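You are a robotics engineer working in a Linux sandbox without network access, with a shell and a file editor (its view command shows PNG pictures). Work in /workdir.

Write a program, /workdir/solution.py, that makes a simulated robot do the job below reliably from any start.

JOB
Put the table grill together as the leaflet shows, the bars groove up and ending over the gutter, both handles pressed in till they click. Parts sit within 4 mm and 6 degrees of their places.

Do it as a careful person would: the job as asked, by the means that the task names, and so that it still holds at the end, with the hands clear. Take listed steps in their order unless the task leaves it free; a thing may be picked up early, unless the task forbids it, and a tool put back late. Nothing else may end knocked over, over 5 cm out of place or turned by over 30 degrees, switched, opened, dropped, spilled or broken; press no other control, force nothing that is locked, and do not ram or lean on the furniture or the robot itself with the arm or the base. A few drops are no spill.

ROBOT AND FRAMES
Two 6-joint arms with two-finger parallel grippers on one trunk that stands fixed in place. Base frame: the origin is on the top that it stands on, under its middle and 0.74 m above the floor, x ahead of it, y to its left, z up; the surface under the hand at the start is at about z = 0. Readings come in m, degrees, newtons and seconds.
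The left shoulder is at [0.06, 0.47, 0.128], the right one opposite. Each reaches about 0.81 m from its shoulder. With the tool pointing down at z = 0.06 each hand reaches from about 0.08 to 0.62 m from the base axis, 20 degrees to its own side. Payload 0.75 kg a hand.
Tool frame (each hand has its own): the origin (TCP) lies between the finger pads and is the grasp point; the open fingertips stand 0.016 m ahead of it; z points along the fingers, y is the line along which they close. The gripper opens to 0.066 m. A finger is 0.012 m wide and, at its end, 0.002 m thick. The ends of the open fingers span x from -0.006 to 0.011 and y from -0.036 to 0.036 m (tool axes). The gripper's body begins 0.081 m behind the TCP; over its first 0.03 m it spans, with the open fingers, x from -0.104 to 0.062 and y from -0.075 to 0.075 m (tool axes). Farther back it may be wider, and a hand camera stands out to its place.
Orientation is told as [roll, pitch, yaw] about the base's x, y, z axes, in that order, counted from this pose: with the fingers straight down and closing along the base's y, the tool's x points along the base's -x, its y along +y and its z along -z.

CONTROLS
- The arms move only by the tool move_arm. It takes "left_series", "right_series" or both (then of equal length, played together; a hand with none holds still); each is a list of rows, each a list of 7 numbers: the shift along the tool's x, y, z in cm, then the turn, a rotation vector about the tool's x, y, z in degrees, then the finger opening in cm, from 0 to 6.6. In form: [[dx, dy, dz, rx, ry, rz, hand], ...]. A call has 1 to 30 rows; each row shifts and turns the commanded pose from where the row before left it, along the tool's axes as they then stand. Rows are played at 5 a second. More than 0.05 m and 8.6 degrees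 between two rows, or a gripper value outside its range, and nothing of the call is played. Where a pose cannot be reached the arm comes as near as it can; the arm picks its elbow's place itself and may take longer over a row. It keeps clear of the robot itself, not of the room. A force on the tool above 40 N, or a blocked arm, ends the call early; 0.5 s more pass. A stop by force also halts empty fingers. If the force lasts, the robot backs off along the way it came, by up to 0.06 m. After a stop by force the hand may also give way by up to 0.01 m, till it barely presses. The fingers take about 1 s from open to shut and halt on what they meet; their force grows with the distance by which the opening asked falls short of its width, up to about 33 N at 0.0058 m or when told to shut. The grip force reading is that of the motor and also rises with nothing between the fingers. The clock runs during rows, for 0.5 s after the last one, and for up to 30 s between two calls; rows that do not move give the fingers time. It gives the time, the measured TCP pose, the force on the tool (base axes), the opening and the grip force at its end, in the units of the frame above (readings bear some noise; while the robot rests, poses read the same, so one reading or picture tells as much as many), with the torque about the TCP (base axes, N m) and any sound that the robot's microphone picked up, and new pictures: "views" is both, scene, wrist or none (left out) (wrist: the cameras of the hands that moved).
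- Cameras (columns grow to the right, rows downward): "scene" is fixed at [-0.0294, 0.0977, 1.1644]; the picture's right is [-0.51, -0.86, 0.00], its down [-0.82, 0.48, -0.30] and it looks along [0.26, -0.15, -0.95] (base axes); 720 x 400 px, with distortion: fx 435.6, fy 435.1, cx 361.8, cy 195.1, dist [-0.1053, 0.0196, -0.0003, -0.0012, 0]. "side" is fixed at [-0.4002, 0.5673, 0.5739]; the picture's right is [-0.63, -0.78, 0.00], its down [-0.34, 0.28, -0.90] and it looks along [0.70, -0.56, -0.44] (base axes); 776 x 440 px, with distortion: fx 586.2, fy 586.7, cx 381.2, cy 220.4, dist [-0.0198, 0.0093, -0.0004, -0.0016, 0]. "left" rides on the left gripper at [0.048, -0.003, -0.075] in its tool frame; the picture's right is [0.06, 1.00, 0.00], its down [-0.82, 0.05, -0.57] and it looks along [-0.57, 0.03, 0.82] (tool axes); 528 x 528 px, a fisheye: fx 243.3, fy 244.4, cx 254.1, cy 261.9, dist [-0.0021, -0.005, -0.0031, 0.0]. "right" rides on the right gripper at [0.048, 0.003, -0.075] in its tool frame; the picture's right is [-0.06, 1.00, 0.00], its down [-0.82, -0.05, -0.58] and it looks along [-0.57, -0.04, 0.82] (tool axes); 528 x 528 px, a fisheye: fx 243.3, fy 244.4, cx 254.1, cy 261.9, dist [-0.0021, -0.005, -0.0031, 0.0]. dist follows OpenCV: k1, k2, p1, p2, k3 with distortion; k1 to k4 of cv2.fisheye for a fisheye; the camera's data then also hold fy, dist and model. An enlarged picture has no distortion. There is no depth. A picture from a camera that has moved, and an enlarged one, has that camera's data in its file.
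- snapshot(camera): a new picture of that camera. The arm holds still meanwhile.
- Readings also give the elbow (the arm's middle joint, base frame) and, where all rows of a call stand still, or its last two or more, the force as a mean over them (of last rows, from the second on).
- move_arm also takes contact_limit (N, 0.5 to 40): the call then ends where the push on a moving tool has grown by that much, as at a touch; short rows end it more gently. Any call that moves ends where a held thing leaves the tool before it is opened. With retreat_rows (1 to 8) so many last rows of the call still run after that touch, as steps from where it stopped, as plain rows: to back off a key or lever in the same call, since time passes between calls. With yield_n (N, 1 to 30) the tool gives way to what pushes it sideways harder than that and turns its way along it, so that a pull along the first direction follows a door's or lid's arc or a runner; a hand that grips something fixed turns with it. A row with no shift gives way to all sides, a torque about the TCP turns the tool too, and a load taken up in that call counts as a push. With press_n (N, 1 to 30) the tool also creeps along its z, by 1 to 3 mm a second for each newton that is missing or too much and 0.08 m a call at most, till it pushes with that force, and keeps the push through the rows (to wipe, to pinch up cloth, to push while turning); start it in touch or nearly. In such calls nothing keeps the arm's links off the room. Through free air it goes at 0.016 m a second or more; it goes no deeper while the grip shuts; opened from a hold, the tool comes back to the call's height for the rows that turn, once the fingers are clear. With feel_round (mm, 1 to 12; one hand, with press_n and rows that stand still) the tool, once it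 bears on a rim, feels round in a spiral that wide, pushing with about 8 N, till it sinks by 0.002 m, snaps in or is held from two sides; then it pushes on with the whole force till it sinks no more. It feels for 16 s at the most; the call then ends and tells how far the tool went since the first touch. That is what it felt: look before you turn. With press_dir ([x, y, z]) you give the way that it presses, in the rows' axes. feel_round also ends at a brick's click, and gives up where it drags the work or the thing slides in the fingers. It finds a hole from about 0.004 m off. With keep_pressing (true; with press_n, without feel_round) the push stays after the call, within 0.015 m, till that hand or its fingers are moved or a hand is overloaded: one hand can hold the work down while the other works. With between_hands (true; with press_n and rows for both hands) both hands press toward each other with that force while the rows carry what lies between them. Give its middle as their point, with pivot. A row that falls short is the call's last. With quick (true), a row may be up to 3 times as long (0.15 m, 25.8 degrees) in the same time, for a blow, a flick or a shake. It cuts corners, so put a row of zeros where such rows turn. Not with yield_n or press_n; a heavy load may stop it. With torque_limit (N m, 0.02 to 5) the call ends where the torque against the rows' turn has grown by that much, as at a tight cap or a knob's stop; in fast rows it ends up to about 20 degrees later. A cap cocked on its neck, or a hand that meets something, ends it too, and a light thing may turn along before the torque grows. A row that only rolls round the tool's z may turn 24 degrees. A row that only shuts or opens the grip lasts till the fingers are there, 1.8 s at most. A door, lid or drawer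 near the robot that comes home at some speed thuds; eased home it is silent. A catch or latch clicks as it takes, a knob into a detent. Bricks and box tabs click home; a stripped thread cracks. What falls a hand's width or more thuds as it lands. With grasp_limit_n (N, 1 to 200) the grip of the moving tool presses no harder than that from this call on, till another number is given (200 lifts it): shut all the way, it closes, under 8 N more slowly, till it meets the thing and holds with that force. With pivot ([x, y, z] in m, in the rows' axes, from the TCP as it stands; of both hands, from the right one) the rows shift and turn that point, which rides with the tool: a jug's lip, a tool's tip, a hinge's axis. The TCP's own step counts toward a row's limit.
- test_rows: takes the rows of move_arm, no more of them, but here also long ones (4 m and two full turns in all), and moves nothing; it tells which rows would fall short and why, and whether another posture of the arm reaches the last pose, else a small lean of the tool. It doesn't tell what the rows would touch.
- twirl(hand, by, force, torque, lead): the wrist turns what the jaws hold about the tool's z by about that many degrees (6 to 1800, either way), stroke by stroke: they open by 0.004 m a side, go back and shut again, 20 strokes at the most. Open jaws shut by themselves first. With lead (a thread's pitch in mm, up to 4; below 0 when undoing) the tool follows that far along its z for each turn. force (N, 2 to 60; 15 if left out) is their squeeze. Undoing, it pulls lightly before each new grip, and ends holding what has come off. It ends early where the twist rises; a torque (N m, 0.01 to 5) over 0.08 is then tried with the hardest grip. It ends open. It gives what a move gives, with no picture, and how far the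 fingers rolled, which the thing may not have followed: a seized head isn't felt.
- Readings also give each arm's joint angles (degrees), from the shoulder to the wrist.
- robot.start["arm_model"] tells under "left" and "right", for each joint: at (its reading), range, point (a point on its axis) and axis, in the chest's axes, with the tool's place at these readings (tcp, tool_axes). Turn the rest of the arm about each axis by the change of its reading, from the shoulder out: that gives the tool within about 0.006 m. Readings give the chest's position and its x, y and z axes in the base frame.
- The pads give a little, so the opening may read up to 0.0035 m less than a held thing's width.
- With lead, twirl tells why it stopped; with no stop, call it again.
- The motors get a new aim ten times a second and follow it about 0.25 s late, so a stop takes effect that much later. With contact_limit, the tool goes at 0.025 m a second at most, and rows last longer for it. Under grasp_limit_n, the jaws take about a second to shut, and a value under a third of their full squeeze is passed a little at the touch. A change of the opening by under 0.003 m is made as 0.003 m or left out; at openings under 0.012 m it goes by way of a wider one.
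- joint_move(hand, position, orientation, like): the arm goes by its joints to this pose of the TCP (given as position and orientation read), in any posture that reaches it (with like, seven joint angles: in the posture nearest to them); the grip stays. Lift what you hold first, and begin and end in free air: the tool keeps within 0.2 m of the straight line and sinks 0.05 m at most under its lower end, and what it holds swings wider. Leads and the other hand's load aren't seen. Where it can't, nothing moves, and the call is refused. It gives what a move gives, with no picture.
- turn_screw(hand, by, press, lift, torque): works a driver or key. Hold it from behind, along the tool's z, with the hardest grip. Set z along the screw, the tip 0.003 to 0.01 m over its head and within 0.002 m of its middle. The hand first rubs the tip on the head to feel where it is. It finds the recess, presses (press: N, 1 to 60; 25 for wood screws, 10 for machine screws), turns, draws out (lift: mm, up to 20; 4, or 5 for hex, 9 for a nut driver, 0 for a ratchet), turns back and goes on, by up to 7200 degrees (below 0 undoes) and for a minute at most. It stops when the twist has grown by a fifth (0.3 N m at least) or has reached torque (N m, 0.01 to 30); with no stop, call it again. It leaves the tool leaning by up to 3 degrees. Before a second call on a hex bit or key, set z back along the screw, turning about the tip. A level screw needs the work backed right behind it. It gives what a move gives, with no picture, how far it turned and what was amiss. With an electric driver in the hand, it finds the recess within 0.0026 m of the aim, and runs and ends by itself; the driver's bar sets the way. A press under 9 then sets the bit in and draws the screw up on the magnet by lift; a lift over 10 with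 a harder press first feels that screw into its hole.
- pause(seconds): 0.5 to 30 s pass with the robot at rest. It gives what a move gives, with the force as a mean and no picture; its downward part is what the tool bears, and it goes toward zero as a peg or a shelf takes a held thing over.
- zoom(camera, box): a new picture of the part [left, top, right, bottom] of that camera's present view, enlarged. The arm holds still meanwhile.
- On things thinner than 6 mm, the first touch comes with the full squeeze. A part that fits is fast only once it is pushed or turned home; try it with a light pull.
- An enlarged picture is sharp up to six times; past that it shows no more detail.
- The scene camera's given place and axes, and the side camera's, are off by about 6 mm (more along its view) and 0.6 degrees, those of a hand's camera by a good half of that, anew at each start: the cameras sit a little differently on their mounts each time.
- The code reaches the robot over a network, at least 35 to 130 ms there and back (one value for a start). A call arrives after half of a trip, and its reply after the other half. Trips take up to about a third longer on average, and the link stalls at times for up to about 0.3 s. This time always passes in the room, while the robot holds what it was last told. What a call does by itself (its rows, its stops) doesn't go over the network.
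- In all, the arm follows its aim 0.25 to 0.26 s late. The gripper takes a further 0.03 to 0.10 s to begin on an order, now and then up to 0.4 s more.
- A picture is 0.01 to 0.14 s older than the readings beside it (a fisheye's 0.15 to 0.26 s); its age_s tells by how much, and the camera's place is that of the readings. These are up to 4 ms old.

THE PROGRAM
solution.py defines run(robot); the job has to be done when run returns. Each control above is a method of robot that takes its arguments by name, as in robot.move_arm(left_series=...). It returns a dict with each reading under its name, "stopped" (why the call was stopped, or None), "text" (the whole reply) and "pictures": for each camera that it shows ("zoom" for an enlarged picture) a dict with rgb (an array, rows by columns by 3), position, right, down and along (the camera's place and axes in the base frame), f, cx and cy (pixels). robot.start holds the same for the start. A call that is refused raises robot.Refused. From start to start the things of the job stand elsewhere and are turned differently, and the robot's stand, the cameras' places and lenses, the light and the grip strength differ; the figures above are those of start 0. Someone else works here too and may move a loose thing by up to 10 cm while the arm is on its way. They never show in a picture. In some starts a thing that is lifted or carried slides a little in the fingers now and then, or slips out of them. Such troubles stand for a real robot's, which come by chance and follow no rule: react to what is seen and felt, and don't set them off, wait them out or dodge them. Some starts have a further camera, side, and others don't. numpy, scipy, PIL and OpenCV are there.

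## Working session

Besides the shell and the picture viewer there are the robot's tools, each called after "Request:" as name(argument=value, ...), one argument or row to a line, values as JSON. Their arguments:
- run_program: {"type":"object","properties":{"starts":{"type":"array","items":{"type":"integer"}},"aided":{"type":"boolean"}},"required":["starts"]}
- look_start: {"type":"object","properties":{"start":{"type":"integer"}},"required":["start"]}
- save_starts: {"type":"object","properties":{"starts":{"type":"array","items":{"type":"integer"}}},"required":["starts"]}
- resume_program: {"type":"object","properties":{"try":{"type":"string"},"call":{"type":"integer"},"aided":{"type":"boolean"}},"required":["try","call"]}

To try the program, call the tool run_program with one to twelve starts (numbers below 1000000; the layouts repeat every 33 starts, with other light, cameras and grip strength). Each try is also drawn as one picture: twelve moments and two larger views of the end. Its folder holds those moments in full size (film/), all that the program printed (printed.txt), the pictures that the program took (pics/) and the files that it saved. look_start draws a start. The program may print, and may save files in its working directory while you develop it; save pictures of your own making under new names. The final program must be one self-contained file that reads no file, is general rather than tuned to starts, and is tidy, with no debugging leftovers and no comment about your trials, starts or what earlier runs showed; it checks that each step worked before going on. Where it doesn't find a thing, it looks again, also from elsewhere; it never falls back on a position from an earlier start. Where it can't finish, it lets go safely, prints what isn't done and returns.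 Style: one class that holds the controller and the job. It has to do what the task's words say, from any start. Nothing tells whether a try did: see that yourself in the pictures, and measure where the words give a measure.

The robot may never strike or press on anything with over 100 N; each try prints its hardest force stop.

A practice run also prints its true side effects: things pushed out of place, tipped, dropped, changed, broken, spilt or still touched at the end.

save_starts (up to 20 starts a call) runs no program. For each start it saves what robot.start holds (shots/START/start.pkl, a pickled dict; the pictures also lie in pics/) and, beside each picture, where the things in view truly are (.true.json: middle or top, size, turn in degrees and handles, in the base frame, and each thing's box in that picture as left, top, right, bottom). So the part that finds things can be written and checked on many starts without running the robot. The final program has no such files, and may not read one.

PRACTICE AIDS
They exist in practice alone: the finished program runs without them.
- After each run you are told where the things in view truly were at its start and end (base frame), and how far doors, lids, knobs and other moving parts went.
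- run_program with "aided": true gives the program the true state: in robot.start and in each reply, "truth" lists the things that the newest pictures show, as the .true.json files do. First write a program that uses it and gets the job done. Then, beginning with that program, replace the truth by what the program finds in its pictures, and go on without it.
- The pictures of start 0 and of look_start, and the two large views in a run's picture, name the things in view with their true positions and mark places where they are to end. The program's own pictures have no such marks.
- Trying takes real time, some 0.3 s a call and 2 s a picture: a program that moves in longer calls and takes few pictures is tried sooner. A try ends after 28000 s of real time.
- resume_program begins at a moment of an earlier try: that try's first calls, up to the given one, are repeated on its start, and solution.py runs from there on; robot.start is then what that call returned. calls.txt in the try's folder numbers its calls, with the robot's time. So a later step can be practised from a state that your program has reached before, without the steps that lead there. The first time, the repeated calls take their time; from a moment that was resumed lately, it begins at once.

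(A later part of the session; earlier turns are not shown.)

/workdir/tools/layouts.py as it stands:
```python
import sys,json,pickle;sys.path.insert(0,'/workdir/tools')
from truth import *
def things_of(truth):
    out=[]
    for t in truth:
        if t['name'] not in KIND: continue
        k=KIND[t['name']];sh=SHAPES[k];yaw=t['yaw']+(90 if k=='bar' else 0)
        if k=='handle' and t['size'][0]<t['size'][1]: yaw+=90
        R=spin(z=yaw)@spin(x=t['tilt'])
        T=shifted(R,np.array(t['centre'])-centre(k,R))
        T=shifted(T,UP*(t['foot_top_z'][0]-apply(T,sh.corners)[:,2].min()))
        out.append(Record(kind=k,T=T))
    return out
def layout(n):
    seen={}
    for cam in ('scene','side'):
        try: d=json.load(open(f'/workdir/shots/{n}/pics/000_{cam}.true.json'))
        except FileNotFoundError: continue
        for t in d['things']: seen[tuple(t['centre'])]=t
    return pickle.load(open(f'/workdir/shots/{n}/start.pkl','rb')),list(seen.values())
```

```bash
cd /workdir && sed -n 780,1135p src/f_job.py
```

```text
            self.settle(hand, T, 1.3 * MM, 1)

    def pointing_at(self, tips, deviation):
        """Tool poses with the fingertips at these points, turned and leaning by chance; and how far they lean."""
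        leans = self.rng.normal(0, deviation, tips.shape) * [1, 1, 0]
        axes = Rotation.from_rotvec(leans).as_matrix() @ about(2, self.rng.uniform(0, 2 * np.pi, len(tips))) @ DOWN_AXES
        return pose(tips - 16 * MM * axes[..., 2], axes), norm(leans, axis=1)

    def pushes(self, thing, way):
        """Poses of the shut fingers behind or on a thing from which they can move it that way, with costs."""
        shape, count = SHAPES[thing.kind], 600
        on_top, middle = self.rng.random(count) < 0.3, middle_of(thing.kind, thing.T)
        edges, tops = apply(thing.T, shape.mid), apply(thing.T, top_points(shape, thing.T))
        edges, tops = (points[self.rng.integers(len(points), size=count)] for points in (edges, tops))
        behind = edges - 0.008 * way / norm(way) - 0.005 * UP
        tips = np.where(on_top[:, None], tops, np.maximum(behind, [-1, -1, 0.001]))
        tools, leans = self.pointing_at(tips, 0.25)
        room = clearance(gripper_spheres(tools, 0.0), [(shape, thing.T)])
        costs = 8 * on_top + (np.cross(tips - middle, way)[:, 2] / norm(way) / 0.03) ** 2 + 5 * leans
        usable = room > np.where(on_top, -0.003, 0.003)
        tools[on_top, 2, 3] -= 0.005
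        return tools[usable], costs[usable]

    def plan_push(self, thing):
        """The hand, its pose and the way for a push that gives the fingers most room round a part."""
        shape, solids, start, ways = SHAPES[thing.kind], self.solids(thing), thing.T, []
        given = np.minimum(clearances(shape_spheres(shape, start), solids), 0.001) - 0.002
        for angle, length in itertools.product(range(0, 360, 30), (0.012, 0.025, 0.05, 0.08)):
            way = length * (level(start) @ spin(z=angle))[:3, 0]
            path = np.array([shifted(start, way * u) for u in (0.3, 0.6, 1)])
            if (clearances(shape_spheres(shape, path), solids) > given).all():
                thing.T = path[-1]
                cost = min(self.picking_costs(hand, thing).min() for hand in self.hands)
                ways.append((min(cost, 40 - 100 * length), way))
                thing.T = start
        plans = [Record(cost=np.inf)]
        for cost, way in sorted(ways, key=lambda pair: pair[0])[:12]:
            tools, costs = self.pushes(thing, way)
            for hand in self.hands if len(tools) else ():
                total = cost + costs + sum(self.rate(hand, pose(way * u) @ tools, np.full(len(tools), -0.006), solids)
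                                           for u in (0, 0.6, 1.2)) / 2
                plans.append(Record(cost=total.min(), hand=hand, T=tools[total.argmin()], way=way))
        return min(plans, key=lambda plan: plan.cost)

    def nudge(self, thing, push):
        """Pushes or drags a part along with the shut fingertips."""
        hand, T, way = push.hand, push.T, push.way
        self.retire(self.other(hand))
        hand.opening = 0.0
        self.travel(hand, backed(T), still=2)
        self.glide(hand, backed(T, 0.012))
        self.settle(hand, backed(T, 0.012))
        self.sink(hand, T)
        thing.T, thing.merit, self.fallen = shifted(thing.T, way), UNSETTLED, [thing]
        self.glide(hand, shifted(T, way * (1 + 0.009 / norm(way))), 0.004)
        self.glide(hand, backed(self.tool(hand)), 0.008, unload=True)

    def pick(self, step):
        """Takes up a part for this step, and gives the hand that holds it; none if the part is at a seat already."""
        thing, hand = self.choose(step)
        self.inspect(hand, thing)
        if any(self.register(each, thing) for each in STEPS if each.kind == step.kind and each.name not in self.placed):
            return None
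        thing.merit -= 5
        plan = self.plan_pick(thing, step, self.hands)
        if plan.hand is not hand and np.isfinite(plan.cost):
            hand = plan.hand
            self.inspect(hand, thing)
            plan = self.plan_pick(thing, step, [hand])
        grasps = grasps_of(thing.kind)
        tight = self.rate(hand, thing.T @ grasps.T[[plan.grasp]], grasps.width[[plan.grasp]], self.solids(thing))[0]
        on_table = middle_of(thing.kind, thing.T)[2] < 0.025
        may_push = self.failures % 3 == 2 or (self.failures % 3 == 0 and on_table)
        if not np.isfinite(plan.cost) or (tight > CRAMPED and may_push):
            push = self.plan_push(thing)
            if push.cost < (tight + 10 if np.isfinite(plan.cost) else np.inf):
                self.nudge(thing, push)
                raise Trouble(f"the {thing.kind} had to be pushed free")
        if not np.isfinite(plan.cost):
            raise Trouble(f"no hand gets at the {thing.kind}")
        self.reach_for(hand, thing, plan.grasp, self.solids(thing))
        self.close_on(hand, thing, grasps.width[plan.grasp])
        self.glide(hand, raised(self.tool(hand), 0.05), 0.008)
        return hand

    def hand_over(self, giver, relay):
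        """Passes the load to the other hand, and gives that hand."""
        taker, thing = self.other(giver), giver.load
        self.retire(taker)
        self.travel(giver, relay.place @ inv(giver.hold), still=2)
        self.weigh_up(giver)
        self.reach_for(taker, thing, relay.grasp, self.arm_solids(giver))
        self.close_on(taker, thing, grasps_of(thing.kind).width[relay.grasp])
        self.let_go(giver, giver.width + 0.012)
        self.retire(giver)
        return taker

    def sink(self, hand, T):
        """Goes down toward T till the hand is borne up, and gives the height at which that was."""
        free, height = hand.force[2], (self.tool(hand) - T)[2, 3]
        for _ in range(12):
            before = height
            self.glide(hand, raised(T, max(height - 0.007, -0.002)), 0.003)
            height = (self.tool(hand) - T)[2, 3]
            if height < 0.0005 or (hand.force[2] - free > 6 and before - height < 0.005):
                break
        return height

    def lower(self, hand, goal, mouth, lead):
        """Lowers the load into its guides, `lead` to the side; where it lands on their rim, it lifts and tries anew.

        Tells whether it went down.
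        """
        T, height = shifted(goal @ inv(hand.hold), lead), mouth
        handle = hand.load.kind == "handle"
        for attempt in range(2 if handle else 4):
            aim = shifted(T, [*self.rng.normal(0, attempt * 0.15 * MM, 2), 0])
            self.glide(hand, raised(aim, height + 0.009), unload=attempt > 0)
            for above in (0.006, 0.004, 0.0025):
                now = (self.tool(hand) - T)[2, 3]
                self.settle(hand, raised(aim, min(height + above, max(now - 0.001, height + 0.001))), 0.5 * MM, 1)
            height = self.sink(hand, aim)
            if height < (6 if handle else 2.2 + 0.4 * attempt) * MM:
                break
        else:
            self.glide(hand, raised(T, mouth + 0.02), 0.008, still=2, unload=True)
            return False
        down = self.tool(hand)
        for push in (2, 3.5, 5) if lead.any() else ():
            self.glide(hand, shifted(down, -push * lead), 0.002, unload=True)
            if (T - self.tool(hand))[:3, 3] @ lead > lead @ lead:
                break
        self.play(hand, [hand.q], unload=True)
        return True

    def seen_at_seat(self, step, thing):
        """The fit of a part about its seat, from where the hands are."""
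        self.loosen_firebox(1, 0.5)
        sights = [self.look(hand, thing) for hand in self.hands]
        return fit_near(sights, thing.kind, self.firebox.T @ step.seat, 3)

    def stands_in_holes(self, step, handle):
        """Whether a handle that is still held stands upright with its pegs in the lug's holes."""
        fit = self.seen_at_seat(step, handle)
        distance, angle = mismatch("handle", fit.T, self.firebox.T @ step.seat)
        return fit.support > 0.55 and distance < 4.5 * MM and angle < 6 * DEG

    def install(self, hand, step):
        """Measures the load over its seat, lowers it into the seat and lets go of it."""
        thing, planned = hand.load, hand.hold
        self.retire(self.other(hand))
        within = inv(self.firebox.T) @ self.goal_for(hand, step)[0]
        self.travel(hand, raised(self.firebox.T @ within, step.hover) @ inv(hand.hold), still=2)
        self.clicked = False
        for _ in range(6 if step.kind == "handle" else 3):
            self.loosen_firebox(1, 0.5)
            sights = self.weigh_up(hand)
            if not any(sight.anchored for sight in sights):
                if not any(self.go_and_look(self.other(hand), self.firebox).anchored for _ in range(2)):
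                    raise Lost("the firebox is not where it was")
                self.weigh_up(hand)
            if norm(twist_between(planned, hand.hold) * np.repeat([1, 0.08], 3)) > 0.02:
                raise Trouble(f"the {thing.kind} has shifted in the fingers")
            goal = self.firebox.T @ within
            self.glide(hand, raised(goal, step.hover) @ inv(hand.hold))
            if self.lower(hand, goal, step.mouth, self.firebox.T[:3, :3] @ step.lead):
                if step.kind != "handle" or self.clicked or self.stands_in_holes(step, thing):
                    break
                self.glide(hand, raised(self.tool(hand), step.hover), 0.008, still=2)
        else:
            self.put_down(hand, step)
            raise Trouble(f"the {thing.kind} does not go down")
        self.let_go(hand, self.opening_for(self.tool(hand), hand.width, self.solids()))
        thing.T, thing.merit = self.firebox.T @ step.seat, UNSETTLED
        self.verify(step, thing)

    def plan_press(self, handle):
        """A hand, and a pose in which its shut fingertips lie across the top of a handle's grip."""
        along = self.rng.uniform(-0.012, 0.012, 1500)
        tools, leans = self.pointing_at(handle.T[:3, 3] + along[:, None] * handle.T[:3, 0] + 9.2 * MM * UP, 0.15)
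        costs = np.array([self.rate(hand, tools, np.zeros(len(tools)), self.solids(handle)) for hand in self.hands])
        costs += (along / 0.012) ** 2 + (leans / 0.15) ** 2 + 8 * (tools[:, :3, 0] @ handle.T[:3, 0]) ** 2
        costs += min(self.failures, 3) * self.rng.random((2, 1))
        if not np.isfinite(costs.min()):
            raise Trouble("no hand gets at the handle")
        which, k = np.unravel_index(costs.argmin(), costs.shape)
        return self.hands[which], tools[k]

    def press_home(self, handle):
        """Presses a handle straight down, harder and harder till it clicks."""
        (hand, T), self.clicked = self.plan_press(handle), False
        self.retire(self.other(hand))
        hand.opening = 0.0
        self.travel(hand, backed(T), still=2)
        self.glide(hand, raised(T, 0.008))
        self.settle(hand, raised(T, 0.006))
        try:
            self.sink(hand, T)
            for force in (12, 18, 24, 29, 33, 35, 36, 36):
                if not self.clicked and norm((T - self.tool(hand))[:3, 3]) < 0.009:
                    self.bear_down(hand, force)
        finally:
            handle.home = self.clicked
        self.play(hand, [hand.q], still=2, unload=True)
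        self.glide(hand, backed(self.tool(hand)))
        if not handle.home:
            raise Trouble("the handle does not click")

    def verify(self, step, thing):
        """Makes sure that a part just let go sits at its seat."""
        fit = self.seen_at_seat(step, thing)
        if not (step.kind == "handle" and self.clicked):
            if fit.support < 0.4:
                raise Lost(f"the {thing.kind} is not at its seat")
            if fit.firmness < 0.42:
                raise Trouble(f"the {thing.kind} is not clearly seen at its seat")
            thing.T = fit.T
        if not self.register(step, thing):
            raise Trouble(f"the {thing.kind} does not sit right")
        thing.home |= self.clicked

    def register(self, step, thing):
        """Counts a part as built in for this step if it lies at the step's seat, and tells whether it does."""
        distance, angle = mismatch(thing.kind, thing.T, self.firebox.T @ step.seat)
        if distance < 3 * MM and angle < 4.5 * DEG:
            self.snags = []
            thing.within, thing.home = inv(self.firebox.T) @ thing.T, step.kind != "handle"
            self.placed[step.name] = thing
        return step.name in self.placed

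    def goal_for(self, hand, step):
        """The way round in which the hand best builds in its load as it now holds it, and the cost of that."""
        goals = self.firebox.T @ step.loose @ symmetries(step.kind)
        widths = np.full(len(goals), hand.width)
        costs = self.rate(hand, goals @ inv(hand.hold), widths, self.solids(hand.load), step.hover)
        return goals[costs.argmin()], costs.min()

    def free_spots(self, hand, rests):
        """Poses of the load, in any of these rests, at which the hand can leave it on the table; the nearest first."""
        count, solids = 6000, self.solids(hand.load)
        spots = pose(self.rng.uniform([0.08, -0.55, 0], [0.55, 0.55, 0], (count, 3)),
                     about(2, self.rng.uniform(0, 2 * np.pi, count)))
        spots = spots @ np.array(rests)[self.rng.integers(len(rests), size=count)]
        spots = spots[np.argsort(np.abs(spots[:, 1, 3]) + 0.3 * spots[:, 0, 3])]
        spots = spots[self.joints_for(hand, spots @ inv(hand.hold))[1] > 5 * DEG][:1500]
        spots = spots[clearance(shape_spheres(SHAPES[hand.load.kind], spots), solids + self.furniture) > 0.025]
        return spots[self.rate(hand, spots @ inv(hand.hold), np.full(len(spots), hand.width), solids) < 2]

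    def put_down(self, hand, step=None):
        """Lays the load on a free spot of the table: for a step, on one from which that is easier."""
        thing = hand.load
        upright = pose(axes=DOWN_AXES) @ hand.hold
        upright = shifted(upright, -UP * apply(upright, SHAPES[thing.kind].corners)[:, 2].min())
        spots = self.free_spots(hand, [rest_pose(thing.kind, *rest[:2]) for rest in RESTS[thing.kind][:2]])
        spots = spots if len(spots) else self.free_spots(hand, [upright])
        if not len(spots):
            raise Trouble(f"no place to put the {thing.kind} down")
        spot, least = spots[0], np.inf
        for thing.T in spots[:120:6] if step else ():
            cost = self.plan_pick(thing, step, self.hands).cost
            spot, least = (thing.T, cost) if cost < least else (spot, least)
            if least < HAND_OVER:
                break
        T = spot @ inv(hand.hold)
        self.retire(self.other(hand))
        self.travel(hand, raised(T, 0.06))
        self.glide(hand, raised(T, 0.012 if step else 0.06))
        height = self.sink(hand, T)
        self.play(hand, [hand.q], unload=True)
        self.let_go(hand, self.opening_for(self.tool(hand), hand.width, self.solids()))
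        thing.T, thing.merit, self.fallen = spot, UNSETTLED, [thing]
        if step and height > 0.005:
            raise Lost(f"the {thing.kind} does not lie on the table")

    def build_in(self, step):
        """Brings a part to its seat, by way of the other hand or the table where one grasp will not do."""
        hand = next((hand for hand in self.hands if hand.load), None) or self.pick(step)
        for _ in range(5):
            if not hand:
                return None
            if self.goal_for(hand, step)[1] < 4 * CRAMPED:
                return self.install(hand, step)
            relay = self.relay(hand, step.kind, inv(hand.hold), hand.width, self.seating_costs(step, hand.load))
            if relay and (step.kind != "cup" or relay.cost < 2 * HAND_OVER):
                hand = self.hand_over(hand, relay)
            else:
                self.put_down(hand, step)
                hand = self.pick(step)
        raise Trouble(f"the {step.kind} does not get to its seat")

    # ------------------------------------------------------------ the job

    def back_off(self):
        """Takes the hands out of whatever they are near."""
        for hand in sorted(self.hands, key=lambda hand: bool(hand.load)):
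            if not hand.load and hand.opening == 0:
                self.open_to(hand, hand.width + 0.01)
            if self.rooms(hand, hand.q).min() < 0.02:
                self.withdraw(hand)
            if hand.inverted:
                self.unbend(hand)

    def empty_hands(self):
        for hand in self.hands:
            if hand.load:
                self.put_down(hand)

    def open_steps(self):
        return [step for step in STEPS if step.name not in self.placed or not self.placed[step.name].home]

    def build(self):
        """Takes the steps in their order, each again after a trouble. Checks the grill between kinds and at the end."""
        troubles, lost, checked_for = collections.Counter(), True, STEPS[0].kind
        while self.open_steps() or checked_for:
            steps = self.open_steps() or STEPS[-1:]
            step = next((s for s in steps if s.kind == steps[0].kind and troubles[s.name] < PATIENCE), None)
            if not step:
                return
            self.failures, coming = troubles[step.name], step.kind if self.open_steps() else None
            try:
                self.back_off()
                if lost:
                    self.empty_hands()
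                    self.take_stock(step.kind)
                    lost = False
                elif checked_for != coming:
                    count = len(self.placed)
                    self.check_grill()
                    if len(self.placed) < count:
                        raise Trouble("the grill has been disturbed")
                    checked_for = coming
                elif step.name not in self.placed:
                    self.build_in(step)
                else:
                    self.press_home(self.placed[step.name])
            except (Trouble, self.robot.Refused, ValueError) as trouble:
                print(f"{step.name}: {trouble}")
                troubles[step.name] += 1
                lost = lost or isinstance(trouble, Lost) or troubles[step.name] % 3 == 0

    def finish(self):
        """Lets go of everything, takes the hands away and tells what is left undone."""
        retreats = [functools.partial(self.retire, hand) for hand in self.hands]
        for action in (self.back_off, self.empty_hands, self.back_off, *retreats):
            with contextlib.suppress(Trouble, self.robot.Refused):
                action()
        undone = ", ".join(step.name for step in self.open_steps())
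        print(f"Not done: {undone}." if undone else "The grill is put together.")


def run(robot):
    builder = GrillBuilder(robot)
    try:
        builder.build()
    finally:
        builder.finish()
```

```bash
cd /workdir && export OMP_NUM_THREADS=1 && python3 tools/build.py && python3 tools/lint.py; cat tools/build.py; cat tools/dev_tail.py; (time python3 tools/mock.py 23 0 19) 2>&1 | tail -20
```

```text
unread attrs set()
unused globals []
2251 lines; over 120: 0 over 125: 0 max 120
no docstring: []
"""build.py [final | dev [v=N] [resume=runs/X/state_N.pkl] [script=file]]"""
import glob,sys,re,base64,zlib,pickle
files=sorted(glob.glob('/workdir/src/[a-z]_*.py'))
t='\n\n'.join(open(f).read().rstrip('\n')+'\n' for f in files)
open('/workdir/tools/lib.py','w').write(t)
opt=dict(a.split('=') for a in sys.argv[1:] if '=' in a)
if 'final' in sys.argv: open('/workdir/solution.py','w').write(t)
if 'dev' in sys.argv:
    res=None
    if 'resume' in opt:
        d=pickle.load(open(opt['resume'],'rb'))
        for h in d['hands']: h.lens.image=None
        res=(int(re.findall(r'\d+',opt['resume'])[-1]),base64.b64encode(zlib.compress(pickle.dumps(d))).decode())
    script=open(opt['script']).read() if 'script' in opt else 'def SCRIPT(b): b.build();b.finish();_print([s.name for s in b.open_steps()])\n'
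    open('/workdir/solution.py','w').write(t+'\nVERBOSE=%s\nRESUME=%r\nDROP=%r\n'%(opt.get('v',1),res,'drop' in opt and (float(opt['drop']),opt.get('kinds','brick pan cup gutter rail bar handle')))+script+open('/workdir/tools/dev_tail.py').read())


# ================= dev hooks (never in the final file)
import pickle, time, traceback, sys, os, base64, zlib
np.set_printoptions(precision=1, suppress=True, linewidth=220)
_D = Record(calls=0, t0=time.time(), b=None, n=0, truth=[], sim=0, depth=0, log=[], moves=[])
_KIND={'grill firebox':'firebox','fire brick':'brick','ember pan':'pan','grease cup':'cup','grease gutter':'gutter','notched rail':'rail','grooved grill bar':'bar','wooden grill handle':'handle'}
_NAME={id(v):k for k,v in SHAPES.items()}
_NAME.update({id(FINGER):'FINGER',id(PALM):'PALM',id(LINK):'LINK'});_D.dump=[];_D.pics=[]
_mv=make_view
def make_view(p):
    v=_mv(p);v.number=len(_D.pics);q=dict(p);q['rgb']=cv2.imencode('.jpg',np.asarray(p['rgb'])[...,::-1],[1,95])[1];_D.pics.append(q);return v
_print=print
_LOG=open('dev.txt','w')
def print(*a): _print('[%d]'%_D.calls+' '*_D.depth,*a,flush=True,file=_LOG)
class _Spy:
    def __init__(s,r): s.r=r;s.start=r.start;s.Refused=r.Refused
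    def __getattr__(s,name):
        f=getattr(s.r,name)
        def g(**kw):
            r=f(**kw);_D.calls+=1;_D.sim=r.get('time',_D.sim);_D.last=r if 'left_ft_force' in r else getattr(_D,'last',0)
            if name=='move_arm': _D.moves.append((kw,{k:v for k,v in r.items() if k not in('pictures','truth')},[(h.load and h.load.kind) for h in _D.b.hands]))
            if r.get('truth'): _D.truth=r['truth']
            odd=[l for l in r['text'].split('\n') if not l.startswith(('time','left','right','chest','stops so far')) and name in('move_arm','pause')]
            if odd: print('  TEXT',odd)
            return r
        return g
def _draw(sight,shape,T):
    v=sight.view;im=np.ascontiguousarray((255*np.clip((v.image-16)/255.,0,1)**.65).astype(np.uint8))
    mid,half=seen_pieces(sight,shape,T);M=inv(sight.camera)
    for p,q in zip(project(v,apply(M,mid-.4*half)),project(v,apply(M,mid+.4*half))):
        cv2.line(im,tuple(np.round(p*16).astype(int)),tuple(np.round(q*16).astype(int)),(0,255,0),1,cv2.LINE_AA,4)
    return cv2.resize(im,(528,528)) if im.shape[:2]!=(528,528) else im
_fit=fit_pose
def fit_pose(sights,shape,T,cov,tries=48):
    r=_fit(sights,shape,T,cov,tries);who={'refit.<locals>.fitted':'refit','weigh_up.<locals>.fitted':'weigh'}.get(sys._getframe(1).f_code.co_qualname[13:],sys._getframe(1).f_code.co_name);k=_NAME.get(id(shape))
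    if who in('judge',): return r
    if who=='fit_near': who=sys._getframe(2).f_code.co_name
    tw=twist_between(T,r.T);s=''
    fr=sys._getframe(1).f_locals;h=fr.get('hand') if who=='anchor' else None
    _D.dump.append(dict(who=who,call=_D.calls,kind=k,T=T,cov=cov,tries=tries,out=r.T,support=r.support,count=r.count,truth=_D.truth,
        hand=h and (h.name,h.q-h.offsets,h.load and h.load.kind,h.lag),
        sights=[(x.view.number,x.camera,x.doubt,[(_NAME[id(a)],b) for a,b in x.blockers]) for x in sights]))
    if k in _KIND.values() and _D.truth:
        c=[np.array(t['centre'])-middle_of(k,r.T) for t in _D.truth if _KIND.get(t['name'])==k]
        if c: s='truth-fit %s'%(min(c,key=norm)*1000)
    line='fit %s/%s n=%d sup %.2f/%s firm %.2f cnt %d d %s %s %s'%(who,k,len(sights),r.support,'/'.join('%.2f'%e for e in r.each),r.firmness,r.count,tw[:3]*1000,tw[3:]/DEG,s)
    if who=='anchor':
        if VERBOSE>3 or (r.count>60 and min(r.support,r.firmness)<.45 and VERBOSE): print(' ',line)
        return r
    if who in('inspect','is_astray') and VERBOSE<4 and (tries<48 or min(r.support,r.firmness)>.5 and norm(tw[:3])<.0025): return r
    if who=='is_astray': print(' ',line);return r
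    if who=='inspect': return r
    _D.log.append((line,sights,shape,r.T,r.support,r))
    return r
def _flush():
    if not _D.log: return
    n=max(len(l[1]) for l in _D.log);last=[l for l in _D.log if len(l[1])==n]
    line,sights,shape,T,_,_=max(last,key=lambda l:conviction(l[5]))
    if VERBOSE>3:
        for l in last: print(' ',l[0])
    else: print(' ',line,' others',sorted([round(float(l[4]),2) for l in last])[::-1][:6] if len(last)>1 else '')
    cv2.imwrite('o%04d_%s.jpg'%(_D.calls,line.split()[1].replace('/','_')),np.hstack([_draw(s,shape,T) for s in sights[-3:]])[...,::-1]);_D.log=[]
def _wrap(name,show=None):
    f=getattr(GrillBuilder,name,None)
    if not f: return
    def g(self,*a,**kw):
        _flush()
        tag=' '.join(getattr(x,'name',None) or getattr(x,'kind','') for x in a if isinstance(x,Record))
        if show is None: print(name,tag);_D.depth+=1
        try: r=f(self,*a,**kw)
        except Trouble as e:
            _flush()
            if not hasattr(e,'told'): e.told=1;print('TROUBLE',e,_miss2(self,*a) if name=='settle' else '',[x.name for x in traceback.extract_tb(sys.exc_info()[2]) if x.name!='g'])
            raise
        finally:
            if show is None: _D.depth-=1
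        _flush()
        if show: s=show(self,r,*a);s and print(name,tag,s)
        return r
    setattr(GrillBuilder,name,g)
def _state(b):
    d={k:v for k,v in vars(b).items() if k!='robot' and not callable(v)}
    d['furniture']=None;d['first_views']=[];d['cameras']=collections.deque(maxlen=30)
    for h in d['hands']: h.lens.image=None
    return pickle.dumps(d)
def _miss(s,r,h,T,*a):
    t=twist_between(T,s.tool(h));return VERBOSE>3 and '%s %s lag %s F %s'%(t[:3]*1000,t[3:]/DEG,h.lag/DEG,np.array(_D.last[h.name+'_ft_force']))
def _miss2(s,h,T,*a):
    t=twist_between(T,s.tool(h));return '%s %s lag %s F %s q %s'%(t[:3]*1000,t[3:]/DEG,h.lag/DEG,h.force,h.q/DEG)
def _plan(s,p,thing,*a):
    G=grasps_of(thing.kind).T[p.grasp];return '%s cost %.1f at %s z %s'%(p.hand.name,p.cost,G[:3,3]*1000,np.round(G[:3,2],1))
def _saved(s,r,*a):
    open('state_%04d.pkl'%_D.calls,'wb').write(_state(s));return 'saved t=%.0f real %.0f'%(_D.sim,time.time()-_D.t0)
def _within(s,r,step,thing):
    t=min((twist_between(step.seat@S,inv(s.firebox.T)@thing.T) for S in symmetries(step.kind)),key=lambda t:norm(t[3:]));return 'off seat %s %s'%(t[:3]*1000,t[3:]/DEG)
for _n in('pick','hand_over','install','put_down','take_stock','press_home','seek','nudge','check_grill','finish'): _wrap(_n)
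for _n in('inspect','weigh_up','reach_for','stands_in_holes'): _wrap(_n,lambda *a:'')
_wrap('register',lambda s,r,st,t:r and sys._getframe(2).f_code.co_name!='verify' and 'READOPTED');_wrap('settle',_miss);_wrap('plan_pick',_plan);_wrap('verify',_within)
_wrap('sink',lambda s,r,h,T:'%.1f'%(r*1000));_wrap('close_on',lambda s,r,h,*a:'gap %.1f'%(h.gap*1000))
_wrap('calibrate',lambda s,r:'%s t=%d'%([(h.offsets/DEG) for h in s.hands],_D.sim))
_wrap('take_stock',lambda s,r,*a:' '.join('%s:%.2f%s'%(t.kind[:3],t.score,'!'*(t.merit>10)) for t in s.things if hasattr(t,'score') and (t.score<.55 or t.merit>10) and not among(t,s.placed.values()))+' n=%d '%len(s.things)+_saved(s,r))
_wrap('build_in',_saved)
_play=GrillBuilder.play
def _play2(s,h,path,**kw):
    fr=sys._getframe(1)
    while fr and fr.f_code.co_name not in('lower','press_home'): fr=fr.f_back
    q0,l0=h.q.copy(),h.lag.copy()
    try: return _play(s,h,path,**kw)
    finally:
        if fr and 'T' in fr.f_locals:
            T=fr.f_locals['T'];A=s.firebox.T[:3,:3].T;t=twist_between(T,s.tool(h))
            want=twist_between(T,s.tool(h,path[-1])) if len(path) else t*0
            m='%s want %s at %s %s F %s'%(''.join(k[0] for k in kw),A@want[:3]*1000,A@t[:3]*1000,A@t[3:]/DEG,A@_D.last[h.name+'_ft_force'])
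            if VERBOSE>3 and len(path): m+=' ask %s got %s lag %s'%((path[-1]-q0)/DEG,(h.q-q0)/DEG,h.lag/DEG)
            if VERBOSE>2 or kw.get('press_n') or (VERBOSE>1 and sys._getframe(3).f_code.co_name=='sink'): print(' ',m)
GrillBuilder.play=_play2
_bd=GrillBuilder.bear_down
def _bd2(s,h,f):
    T=sys._getframe(1).f_locals['T'];_bd(s,h,f);A=s.firebox.T[:3,:3].T;t=twist_between(T,s.tool(h))
    print('  bear',h.name,f,'at',A@t[:3]*1000,A@t[3:]/DEG,'F',A@h.force,'lag',h.lag/DEG,'lean %.0f'%np.degrees(np.arccos(-T[2,2])))
GrillBuilder.bear_down=_bd2
_mc=make_chart
def make_chart(views,low,high):
    c=_mc(views,low,high);b=_D.b
    if b.first_views and views[0].number==b.first_views[0].number: return c
    _D.charts.append(dict(call=_D.calls,views=[(v.number,v.T) for v in views],low=low,high=high,truth=_D.truth,placed=[(t.kind,t.T) for t in b.placed.values()],
      firebox=b.firebox and b.firebox.T,things=[(t.kind,t.T) for t in b.things]));return c
_D.charts=[]
_st=strays
def strays(chart,kind,known):
    t=time.time();r=_st(chart,kind,known);_D.charts[-1].update(kind=kind,known=[(k.kind,k.T) for k in known])
    print('strays %.0fs'%(time.time()-t),[('%.2f'%f.score,middle_of(kind,f.T)*1000) for f in r[:4]],'truth',[(np.array(t['centre'])*1000,t['tilt']) for t in _D.truth if _KIND.get(t['name'])==kind and not any(k.kind==kind and norm(middle_of(kind,k.T)-t['centre'])<.015 for k in known)]);return r
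_follow=GrillBuilder.follow;_D.rng=np.random.default_rng(int(time.time()*1000)%10**6);_D.dropped=set()
def _follow2(s,h,corners,stride,**kw):
    if DROP and h.load and stride>.02 and h.load.kind in DROP[1] and len(s.placed) not in _D.dropped and _D.rng.random()<DROP[0]:
        _D.dropped.add(len(s.placed));u=_D.rng.random()**1.5*len(corners);C=[h.q,*corners];i=int(u)
        _follow(s,h,[*corners[:i],C[i]+(C[i+1]-C[i])*(u-i+.01)],stride);print('DROP',h.load.kind,h.load.T[:3,3]*1000)
        h.opening=min(h.width+.012,.066);s.play(h,[],still=4);h.opening=0.;s.play(h,[],still=4)
    return _follow(s,h,corners,stride,**kw)
GrillBuilder.follow=_follow2
def run(robot):
    spy=_Spy(robot)
    if RESUME:
        _D.calls=RESUME[0];b=GrillBuilder.__new__(GrillBuilder);vars(b).update(pickle.loads(zlib.decompress(base64.b64decode(RESUME[1]))));b.robot=spy;b.clicked=False
        b.furniture=[(MAST,np.eye(4))]+[(FOOT,pose(h.arm.shoulder*[1,1,0])) for h in b.hands]
    else: b=GrillBuilder(spy)
    _D.b=b
    try: SCRIPT(b)
    except Exception: _flush();print(traceback.format_exc());_print('CRASH',traceback.format_exc()[-200:])
    pickle.dump((_D.dump,_D.pics,{k:v for k,v in robot.start.items() if k!='pictures'}),open('dump.pkl','wb'))
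    pickle.dump(_D.charts,open('charts.pkl','wb'))
    pickle.dump(_D.moves,open('moves.pkl','wb'))
    print('END sim %.0f real %.0f'%(_D.sim,time.time()-_D.t0))
             ~~~~~~^^^
  File "/workdir/tools/layouts.py", line 20, in layout
    return pickle.load(open(f'/workdir/shots/{n}/start.pkl','rb')),list(seen.values())
                       ~~~~^^^^^^^^^^^^^^^^^^^^^^^^^^^^^^^^^^^^^^
FileNotFoundError: [Errno 2] No such file or directory: '/workdir/shots/23/start.pkl'
"""

The above exception was the direct cause of the following exception:

Traceback (most recent call last):
  File "/workdir/tools/mock.py", line 53, in <module>
    for o in p.imap(one,[int(a) for a in sys.argv[1:]]): print(o,flush=True)
             ~~~~~~^^^^^^^^^^^^^^^^^^^^^^^^^^^^^^^^^^^^
FileNotFoundError: [Errno 2] No such file or directory: '/workdir/shots/23/start.pkl'

real	0m0.896s
user	0m0.637s
sys	0m0.243s
```

```bash
cd /workdir && cat src/d_find.py
```

```text
# ---------------------------------------------------------------- finding things

STOCK = {"pan": 1, "bar": 6, "handle": 2, "gutter": 1, "brick": 2, "cup": 1, "rail": 2, "block": 1, "rail rack": 1,
         "bar rack": 1}
# The ways a thing can lie: its turn about x and y from upright, the yaw after which its look repeats, and how much
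# better it has to fit in that way than in the usual one.
RESTS = {"firebox": [(0, 0, 360, 0)], "pan": [(0, 0, 180, 0)], "block": [(0, 0, 180, 0)],
         "bar rack": [(0, 0, 180, 0)], "rail rack": [(0, 0, 180, 0)],
         "bar": [(0, 0, 180, 0), (41, 0, 360, 0.07), (90, 0, 360, 0.12), (180, 0, 180, 0.12)],
         "handle": [(85, 0, 360, 0), (62, 0, 360, 0.01), (0, 0, 180, 0.08), (110, 0, 360, 0.03), (75, 15, 360, 0.03),
                    (75, -15, 360, 0.03)],
         "gutter": [(0, 0, 180, 0), (90, 0, 360, 0.13)], "brick": [(0, 0, 180, 0), (90, 0, 180, 0.05)],
         "cup": [(0, 0, 1, 0), (90, 0, 360, 0.05)], "rail": [(0, 0, 180, 0), (90, 0, 360, 0)]}
# Colour beside the table's (logarithms of brightness, red over green, blue over green), and its spread.
WOOD = ((-0.18, 0, -0.01), (0.25, 0.04, 0.06))
STEEL = ((-0.13, -0.17, 0.21), (0.35, 0.05, 0.06))
COLOURS = {"firebox": ((-0.53, -0.18, 0.26), (0.3, 0.05, 0.06)), "leaflet": ((0.42, -0.17, 0.24), (0.25, 0.05, 0.08)),
           "pan": ((-0.35, -0.07, 0.15), (0.25, 0.03, 0.04)), "bar": ((-0.68, -0.38, 0.6), (0.35, 0.11, 0.15)),
           "handle": ((-0.48, 0.33, -0.07), (0.3, 0.1, 0.12)), "brick": ((0.22, -0.01, -0.04), (0.12, 0.03, 0.04)),
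           "rail": ((-0.33, -0.1, 0.13), (0.35, 0.07, 0.09)), "gutter": STEEL, "cup": STEEL,
           "block": WOOD, "bar rack": WOOD, "rail rack": WOOD}
FIXTURES = ("leaflet", "block", "bar rack", "rail rack")
CELL = 2.5 * MM
DIRECTIONS = 12


def tones(log):
    return np.stack([log.mean(-1), log[..., 0] - log[..., 1], log[..., 2] - log[..., 1]], -1)


def likeness(kind, colour):
    looks = np.float32([COLOURS[kind], STEEL] if kind == "rail" else [COLOURS[kind]])
    misfit = np.min([(((colour - mean) / deviation) ** 2).sum(-1) for mean, deviation in looks], axis=0)
    return 1 / (1 + misfit / 4) ** 2


def beside_table(image, shown):
    """The tones of a picture's logarithm beside those of the table round about, which is most of what is warm in it."""
    colour = tones(image)
    warmth = colour[..., 1] - colour[..., 2]
    table = shown & (np.abs(warmth - np.percentile(warmth[shown], 70)) < 0.1)
    colour -= np.median(colour[table], axis=0)
    weight, size = (table & (np.abs(colour[..., 0]) < 0.5)).astype(np.float32), (len(image) // 3,) * 2
    colour[..., 0] -= cv2.blur(weight * colour[..., 0], size) / (cv2.blur(weight, size) + 0.03)
    return colour


def grip_colouring(sights, T):
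    """How well the colour that the sights show along a handle's grip at T suits a handle."""
    points, colours = apply(T, np.linspace([-0.033, 0, 0], [0.033, 0, 0], 12)), []
    for sight in sights:
        seen = ~np.any([hidden_by(shape, apply(inv(B), sight.camera[:3, 3]), apply(inv(B), points))
                        for shape, B in sight.blockers], axis=0)
        colours += list(sample(sight.colour, project(sight.wide, apply(inv(sight.camera), points))[None])[0, seen])
    return likeness("handle", np.array(colours)).mean() if colours else 0.0


def rest_pose(kind, about_x, about_y):
    T = spin(y=about_y) @ spin(x=about_x)
    return shifted(T, -UP * apply(T, SHAPES[kind].corners)[:, 2].min())


def top_points(shape, T, count=24):
    """Points of the shape's surface, evenly spread as seen from above, in its own frame."""
    corners = apply(T, shape.corners)
    low, high = corners.min(0), corners.max(0)
    feet = np.random.default_rng(0).uniform(low, high, (25 * count, 3))
    columns = feet[:, None] * [1, 1, 0] + np.arange(high[2], low[2] - MM, -0.7 * MM)[:, None] * UP
    columns = apply(inv(T), columns)
    points = []
    for column in columns:
        inside = depth_inside(shape, column) > 0
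        if inside.any() and len(points) < count:
            points.append(column[inside.argmax()])
    return np.array(points)


def balanced(directions):
    """Weights that lend the few edges of a rare direction more say."""
    weights = (np.abs(directions @ directions.T) > 0.95).sum(1) ** -0.5
    return weights / weights.sum()


def top_view(views, low, high):
    """Pictures taken from one place, laid on the table with two pixels to a cell; and where they show it."""
    x, y = (np.arange(a, b, CELL / 2) for a, b in zip(low, high))
    grid = np.stack([*np.meshgrid(x, y, indexing="ij"), np.zeros((len(x), len(y)))], -1)
    image, best = np.zeros(grid.shape, np.float32), np.zeros(grid.shape[:2])
    for view in views:
        pixels = project(view, apply(inv(view.T), grid))
        shown = in_view(view, pixels, 1)
        layer = np.log(sample(view.image, pixels))
        if (shown & (best > 0)).any():
            layer += np.median((image - layer)[shown & (best > 0)], axis=0)
        quality = shown * view.f[0] * np.clip(np.minimum(pixels, view.size - pixels).min(-1) / 10, 0, 1)
        image[quality > best] = layer[quality > best]
        best = np.maximum(best, quality)
    return image, best > 0


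def edge_maps(image, shown):
    """For each direction of an edge's normal: how clearly such an edge runs through or near each cell."""
    image = cv2.GaussianBlur(image, (0, 0), 0.7)
    slopes = np.gradient(image, axis=(0, 1))
    shown = cv2.erode(shown.astype(np.uint8), np.ones((7, 7)))
    i, j = np.mgrid[-5:6, -5:6]
    maps = []
    for angle in np.arange(DIRECTIONS) * np.pi / DIRECTIONS:
        c, s = np.cos(angle), np.sin(angle)
        kernel = np.exp(-(c * i + s * j) ** 2 / 0.5 - (c * j - s * i) ** 2 / 10)
        kernel /= kernel.sum()
        across, along = (norm(cv2.filter2D(slopes[0] * float(a) + slopes[1] * float(b), -1, kernel), axis=2)
                         for a, b in ((c, s), (-s, c)))
        strength = np.maximum(across - 1.5 * along, 0) ** 2
        strength = cv2.dilate(strength / (strength + 0.025 ** 2), np.ones((3, 3))) * shown
        maps.append((strength - 0.5 * cv2.blur(strength, (25, 25)))[::2, ::2])
    return np.array(maps)


def make_chart(views, low, high):
    """The table between two corners as seen from one place: its edges, and its colours beside the table's own."""
    image, shown = top_view(views, low, high)
    return Record(views=views, low=low, eye=views[0].T[:3, 3], shown=shown, colour=beside_table(image, shown),
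                  maps=edge_maps(image, shown), vacant=np.zeros(shown.shape, np.uint8))


def unchanged(chart, earlier):
    """Where a chart looks as an earlier one from the same place did."""
    change = cv2.GaussianBlur(chart.colour - earlier.colour, (0, 0), 1.5)
    change = norm(change - np.median(change[chart.shown], axis=0), axis=2)
    return cv2.erode((change < max(0.06, 5 * np.median(change[chart.shown]))).astype(np.uint8), np.ones((5, 5)))


def shadow_of(eye, points):
    """Where the eye sees points against the table."""
    return eye[:2] + (points - eye)[..., :2] * eye[2] / np.maximum(eye[2] - points[..., 2:], 0.01)


def chart_pixels(chart, points):
    return (shadow_of(chart.eye, points) - chart.low)[..., ::-1] / (CELL / 2)


def direction_of(runs):
    """The numbers of the edge maps for lines on the table."""
    return np.rint(np.arctan2(runs[..., 0], -runs[..., 1]) * DIRECTIONS / np.pi).astype(int) % DIRECTIONS


@functools.cache
def spots_of(kind, rest):
    return top_points(SHAPES[kind], rest_pose(kind, *RESTS[kind][rest][:2]))


def guesses(chart, kind, maps, free, lift=0.0):
    """Likely poses of a thing at some height, the best first, from sliding its outline over the chart's maps."""
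    shape, pad, low, eye = SHAPES[kind], 130, chart.low, chart.eye
    hue = likeness(kind, chart.colour)[::2, ::2] * free
    stack = np.pad(np.clip(np.array([*maps, hue]) * free * 150 + 75, 0, 255).astype(np.uint8),
                   ((0, 0), (pad, 2 * pad), (pad, 2 * pad)), constant_values=75)
    size = int(np.clip(0.17 * eye[2] / CELL, 24, 90))
    windows = np.lib.stride_tricks.sliding_window_view(stack, (size, size), (1, 2))
    promising = cv2.dilate(cv2.blur(hue, (4, 4)), np.ones((31, 31))) > 0.4
    found = []
    for number, (about_x, about_y, period, _) in enumerate(RESTS[kind]):
        rest = shifted(rest_pose(kind, about_x, about_y), lift * UP)
        mid, half = apply(rest, shape.mid), shape.half @ rest[:3, :3].T
        usable = np.flatnonzero(~hidden_by(shape, apply(inv(rest), 50 * UP), shape.mid)
                                & (np.abs(half[:, 2]) < 0.8 * norm(half, axis=1)))
        weight = balanced(half[usable] / norm(half[usable], axis=1)[:, None])
        chosen = usable[np.searchsorted(np.cumsum(weight), (np.arange(110) + 0.5) / 110)]
        faces = apply(rest, spots_of(kind, number)[:16])
        yaws = np.arange(0, period, np.clip(0.25 / norm(mid[:, :2], axis=1).max(), 2, 12)) * DEG
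        turns = np.swapaxes(about(2, yaws), 1, 2)
        points = np.vstack([mid[chosen], faces]) @ turns
        halves, one, other = (v[chosen] @ rest[:3, :3].T @ turns for v in (shape.half, shape.one, shape.other))
        for i, j in itertools.product(*(range(0, n, size) for n in hue.shape)):
            if not promising[i:i + size, j:j + size].any():
                continue
            sight = eye - [*(low + CELL * (np.array([i, j]) + size / 2)), 0]
            flat = shadow_of(sight, points)
            cells = np.clip(np.rint(flat / CELL).astype(int), -pad, pad) + [i + pad, j + pad]
            bins = direction_of(shadow_of(sight, points[:, :110] + halves) - flat[:, :110])
            facing = one @ sight > 0, other @ sight > 0
            seen = np.where(shape.smooth[chosen], np.abs(one @ sight) < 0.25 * norm(sight), facing[0] | facing[1])
            scores = np.zeros((len(yaws), size, size), np.float32)
            for k, (cell, use) in enumerate(zip(cells, seen)):
                edges = windows[bins[k, use], cell[:110][use, 0], cell[:110][use, 1]].sum(0, dtype=np.uint16)
                hues = windows[-1, cell[110:, 0], cell[110:, 1]].sum(0, dtype=np.uint16)
                scores[k] = edges * np.float32(1 / max(use.sum(), 1)) + hues * np.float32(0.5 / len(faces))
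            top = scores.max(0)
            for a, b in np.argwhere((top == cv2.dilate(top, np.ones((5, 5)))) & (top > 165)):
                T = pose([*(low + CELL * np.array([i + a, j + b])), 0], about(2, yaws[scores[:, a, b].argmax()]))
                found.append(Record(kind=kind, T=T @ rest, rest=number, score=(top[a, b] - 112.5) / 150))
    return sorted(found, key=lambda guess: -guess.score)


def conviction(fit):
    """How far a fit stands out from what chance edges would give."""
    return ((fit.support + fit.firmness) / 2 - 0.3) * fit.count


def slid(T):
    """Poses shifted along a part's length, which few of its edges would show."""
    return [T @ pose([x * MM, 0, 0]) for x in range(-28, 29, 7) if x]


def fit_near(sights, kind, T, deviation):
    """Fits a part that should lie at T, but may have slid along its length, or, if it is a handle, have rolled."""
    shape = SHAPES[kind]
    fit = fit_pose(sights, shape, T, spread(deviation, deviation))
    rivals = [fit_pose(sights, shape, start, spread(2.5, 2), 16) for start in slid(T) if fit.firmness < 0.66]
    rivals = [rival for rival in rivals if rival.firmness > max(fit.firmness + 0.12, 0.55)]
    for roll in (-30, -15, 15, 30) if kind == "handle" else ():
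        rival = fit_pose(sights, shape, fit.T @ spin(x=roll), spread(2.5, (7, 2, 2), T[:3, :3]), 16)
        rivals += [rival] * int(conviction(rival) > 1.2 * abs(conviction(fit)))
    return max([fit] + rivals, key=conviction)


def resting_spread(kind, T):
    """How far a guessed pose may be off."""
    if kind == "handle":
        return spread((3, 3, 3), (12, 6, 6), T[:3, :3])
    return spread((2.5, 2.5, 1), (8, 1, 1.5) if kind == "bar" else (1.5, 1, 1.5), T[:3, :3])


def find_leaflet(chart, firebox):
    """The leaflet's board, from where a broad and deep field of white begins."""
    white = (uncovered(chart, [firebox]) & (likeness("leaflet", chart.colour) > 0.3)).astype(np.float32)
    band = cv2.blur(white, (round(0.42 / (CELL / 2)), 3), borderType=cv2.BORDER_CONSTANT)
    broad = (band.max(1) > 0.5).astype(np.float32)
    rows = np.flatnonzero((broad > 0) & (np.convolve(broad, np.ones(60))[59:] > 40))
    if not len(rows):
        return []
    foot = chart.low + CELL / 2 * np.array([rows[0], band[rows[0]:rows[0] + 10].mean(0).argmax()])
    return [Record(kind="leaflet", T=pose([*foot, 0]))]


def racks_under(kind, things):
    """Poses of a rack that would hold the most of the bars or rails found."""
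    if kind == "bar rack":
        held = [level(t.T) @ spin(z=90) for t in things if t.kind == "bar"]
        seats = np.array([[x * MM, 0, 0] for x in NOTCHES])
    else:
        held = [level(t.T) for t in things if t.kind == "rail"]
        seats = np.array([[0, s * 25 * MM, 0] for s in SIDES])
    poses = [T @ pose(-seat) for T in held for seat in seats]
    filled = [sum(norm(apply(P, seats) - T[:3, 3], axis=1).min() < 0.008 for T in held) for P in poses]
    return [Record(kind=kind, rest=0, score=0, T=P) for P, n in zip(poses, filled) if n == max(filled)]


def judge(chart, guess, things, covariance):
    """Fits a guess to the chart's pictures, and scores it by edges and colour; lower where the table seems vacant."""
    shape = SHAPES[guess.kind]
    blockers = [(SHAPES[t.kind], t.T) for t in things if t.kind not in FIXTURES]
    outline = apply(guess.T, shape.mid[::3])
    sights = [Record(view=v, camera=v.T, doubt=None, blockers=blockers) for v in chart.views[1:] or chart.views
              if in_view(v, project(v, apply(inv(v.T), outline))).any()]
    fit = fit_pose(sights, shape, guess.T, covariance, tries=12)
    spots = chart_pixels(chart, apply(fit.T, spots_of(guess.kind, guess.rest)))[None]
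    score = (0.45 * fit.support + 0.3 * fit.firmness + 0.25 * likeness(guess.kind, sample(chart.colour, spots)).mean()
             - 0.25 * sample(chart.vacant, spots).mean())
    return Record(kind=guess.kind, T=fit.T, rest=guess.rest, score=score, eye=chart.eye, count=fit.count)


def uncovered(chart, things):
    """Where the chart shows none of these things."""
    free = chart.shown.astype(np.uint8)
    for thing in things:
        for solid in SHAPES[thing.kind].solids:
            pixels = np.rint(chart_pixels(chart, apply(thing.T, solid))).astype(np.int32)
            cv2.fillConvexPoly(free, cv2.convexHull(pixels), 0)
    return free


def survey(chart, wanted, known):
    """Seeks the wanted numbers of things on the table."""
    things = list(known)

    def unclaimed(kind):
        """Where the things known so far leave room to see one of this kind."""
        return uncovered(chart, [t for t in things if t.kind == kind or t.kind not in FIXTURES[kind != "handle":]])

    def is_free(guess):
        pixels = chart_pixels(chart, apply(guess.T, spots_of(guess.kind, guess.rest)))
        return sample(free, pixels[None]).mean() > (0.2 if guess.kind in FIXTURES else 0.6)

    def rated(guess):
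        fit = judge(chart, guess, things, resting_spread(guess.kind, guess.T))
        fit.score -= RESTS[guess.kind][guess.rest][3]
        return fit

    for kind, count in wanted.items():
        if not count:
            continue
        free, fits = unclaimed(kind), []
        waiting = racks_under(kind, things) if kind.endswith("rack") else []
        if kind != "bar rack":
            waiting += guesses(chart, kind, chart.maps, free[::2, ::2])
        for _ in range(25 + 5 * count):
            waiting = [g for g in waiting[:400] if is_free(g)]
            if not count or not waiting:
                break
            first, rivals = waiting[0], {}
            near = [g for g in waiting if norm((g.T - first.T)[:2, 3]) < (0.03 if kind == "handle" else 0.012)]
            for guess in near:
                rivals.setdefault(guess.rest, guess)
            waiting = [g for g in waiting if g is not first and not any(
                g.rest == r.rest and norm((g.T - r.T)[:2, 3]) < 0.008 for r in rivals.values())]
            fits.append(max(map(rated, rivals.values()), key=lambda f: f.score))
            if fits[-1].score > 0.64 and is_free(fits[-1]) and kind != "bar rack":
                things.append(fits.pop())
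                free, count = unclaimed(kind), count - 1
        for fit in sorted(fits, key=lambda f: -f.score):
            if count and fit.score > (0.25 if kind == "bar rack" else 0.42) and is_free(fit):
                things.append(fit)
                free, count = unclaimed(kind), count - 1
    return things[len(known):]


def middle_of(kind, T):
    return apply(T, (SHAPES[kind].low + SHAPES[kind].high) / 2)


def alike(one, other, distance=0.014):
    """Whether two finds stand for the same thing at the same place."""
    return (one.kind == other.kind and norm(middle_of(one.kind, one.T) - middle_of(one.kind, other.T)) < distance
            and (one.kind == "cup" or abs(one.T[:3, 0] @ other.T[:3, 0]) > 0.95))


def near_by(one, other, distance):
    """Whether two things come as near as this to each other."""
    return clearance(shape_spheres(SHAPES[one.kind], one.T), [(SHAPES[other.kind], other.T)]) < distance


def unrest(kind, poses, solids):
    """For poses of a part: by how much one of its ends floats over what should bear it, or sinks into it."""
    spheres = shape_spheres(SHAPES[kind], poses)
    front = (spheres[0, :, :3] - middle_of(kind, poses[0])) @ poses[0, :3, 0] > 0
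    gaps = [np.minimum(clearance(end, solids, 0.02), height_of(end)) for end in (spheres[:, front], spheres[:, ~front])]
    return np.abs(np.array(gaps) - MM).max(0)


def leanings(kind, T, eye, solids):
    """The poses that look much like T from the eye, and in which both ends of the part bear on something."""
    middle = middle_of(kind, T)
    ray, across = (eye - middle) / (eye - middle)[2], level(T)[:3, 1]
    pitches = np.arange(-42, 43, 21 if kind in ("handle", "cup") else 6) * DEG + np.arcsin(T[2, 0])
    poses = np.array([pose(middle + ray * (height - middle[2]), turn(across * pitch)) @ pose(-middle) @ T
                      for height in np.arange(0.006, 0.15, 0.009) for pitch in pitches])
    misfit = unrest(kind, poses, solids)
    return poses[[k for k in np.argsort(misfit) if misfit[k] < 0.006]]


def strays(chart, kind, known):
    """Likely poses, the best first, of a part that may have fallen anywhere, also onto or against the known things."""
    solids = [(SHAPES[t.kind], t.T) for t in known if t.kind != "leaflet"]
    explained = np.zeros(chart.maps.shape, np.uint8)
    for shape, T in solids:
        sight = Record(view=chart.views[0], camera=chart.views[0].T, blockers=[s for s in solids if s[1] is not T])
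        mid, half = seen_pieces(sight, shape, T)
        ends = np.stack([chart_pixels(chart, mid + s * half) / 2 for s in SIDES], 1)
        for number, line in zip(direction_of((ends[:, 1] - ends[:, 0])[:, ::-1]), np.rint(ends).astype(np.int32)):
            for k in (-1, 0, 1):
                cv2.polylines(explained[(number + k) % DIRECTIONS], [line], False, 1, 2)
    maps = np.where(explained > 0, np.minimum(chart.maps, 0.25), chart.maps)
    free = uncovered(chart, [t for t in known if t.kind == "leaflet"])
    found = [g for lift in (0.01, 0.05, 0.1) for g in guesses(chart, kind, maps, free[::2, ::2], lift)]
    places, fits = [], []
    for guess in sorted(found, key=lambda g: -g.score)[:300]:
        shadow = shadow_of(chart.eye, middle_of(kind, guess.T))
        place = Record(kind=kind, T=pose([*shadow, 0], level(guess.T)[:3, :3]))
        if len(places) < 14 and sum(alike(place, other, 0.02) for other in places) < 2:
            places.append(place)
            for T in leanings(kind, guess.T, chart.eye, solids)[:6]:
                fit = judge(chart, Record(kind=kind, T=T, rest=guess.rest), known, spread(4, (12, 3, 2), T[:3, :3]))
                fit.score += guess.score
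                fits.append(fit)
    best = []
    for fit in sorted(fits, key=lambda f: -f.score):
        if fit.count > 15 and not any(alike(fit, other, 0.025) for other in best + known):
            best.append(fit)
    return best
```

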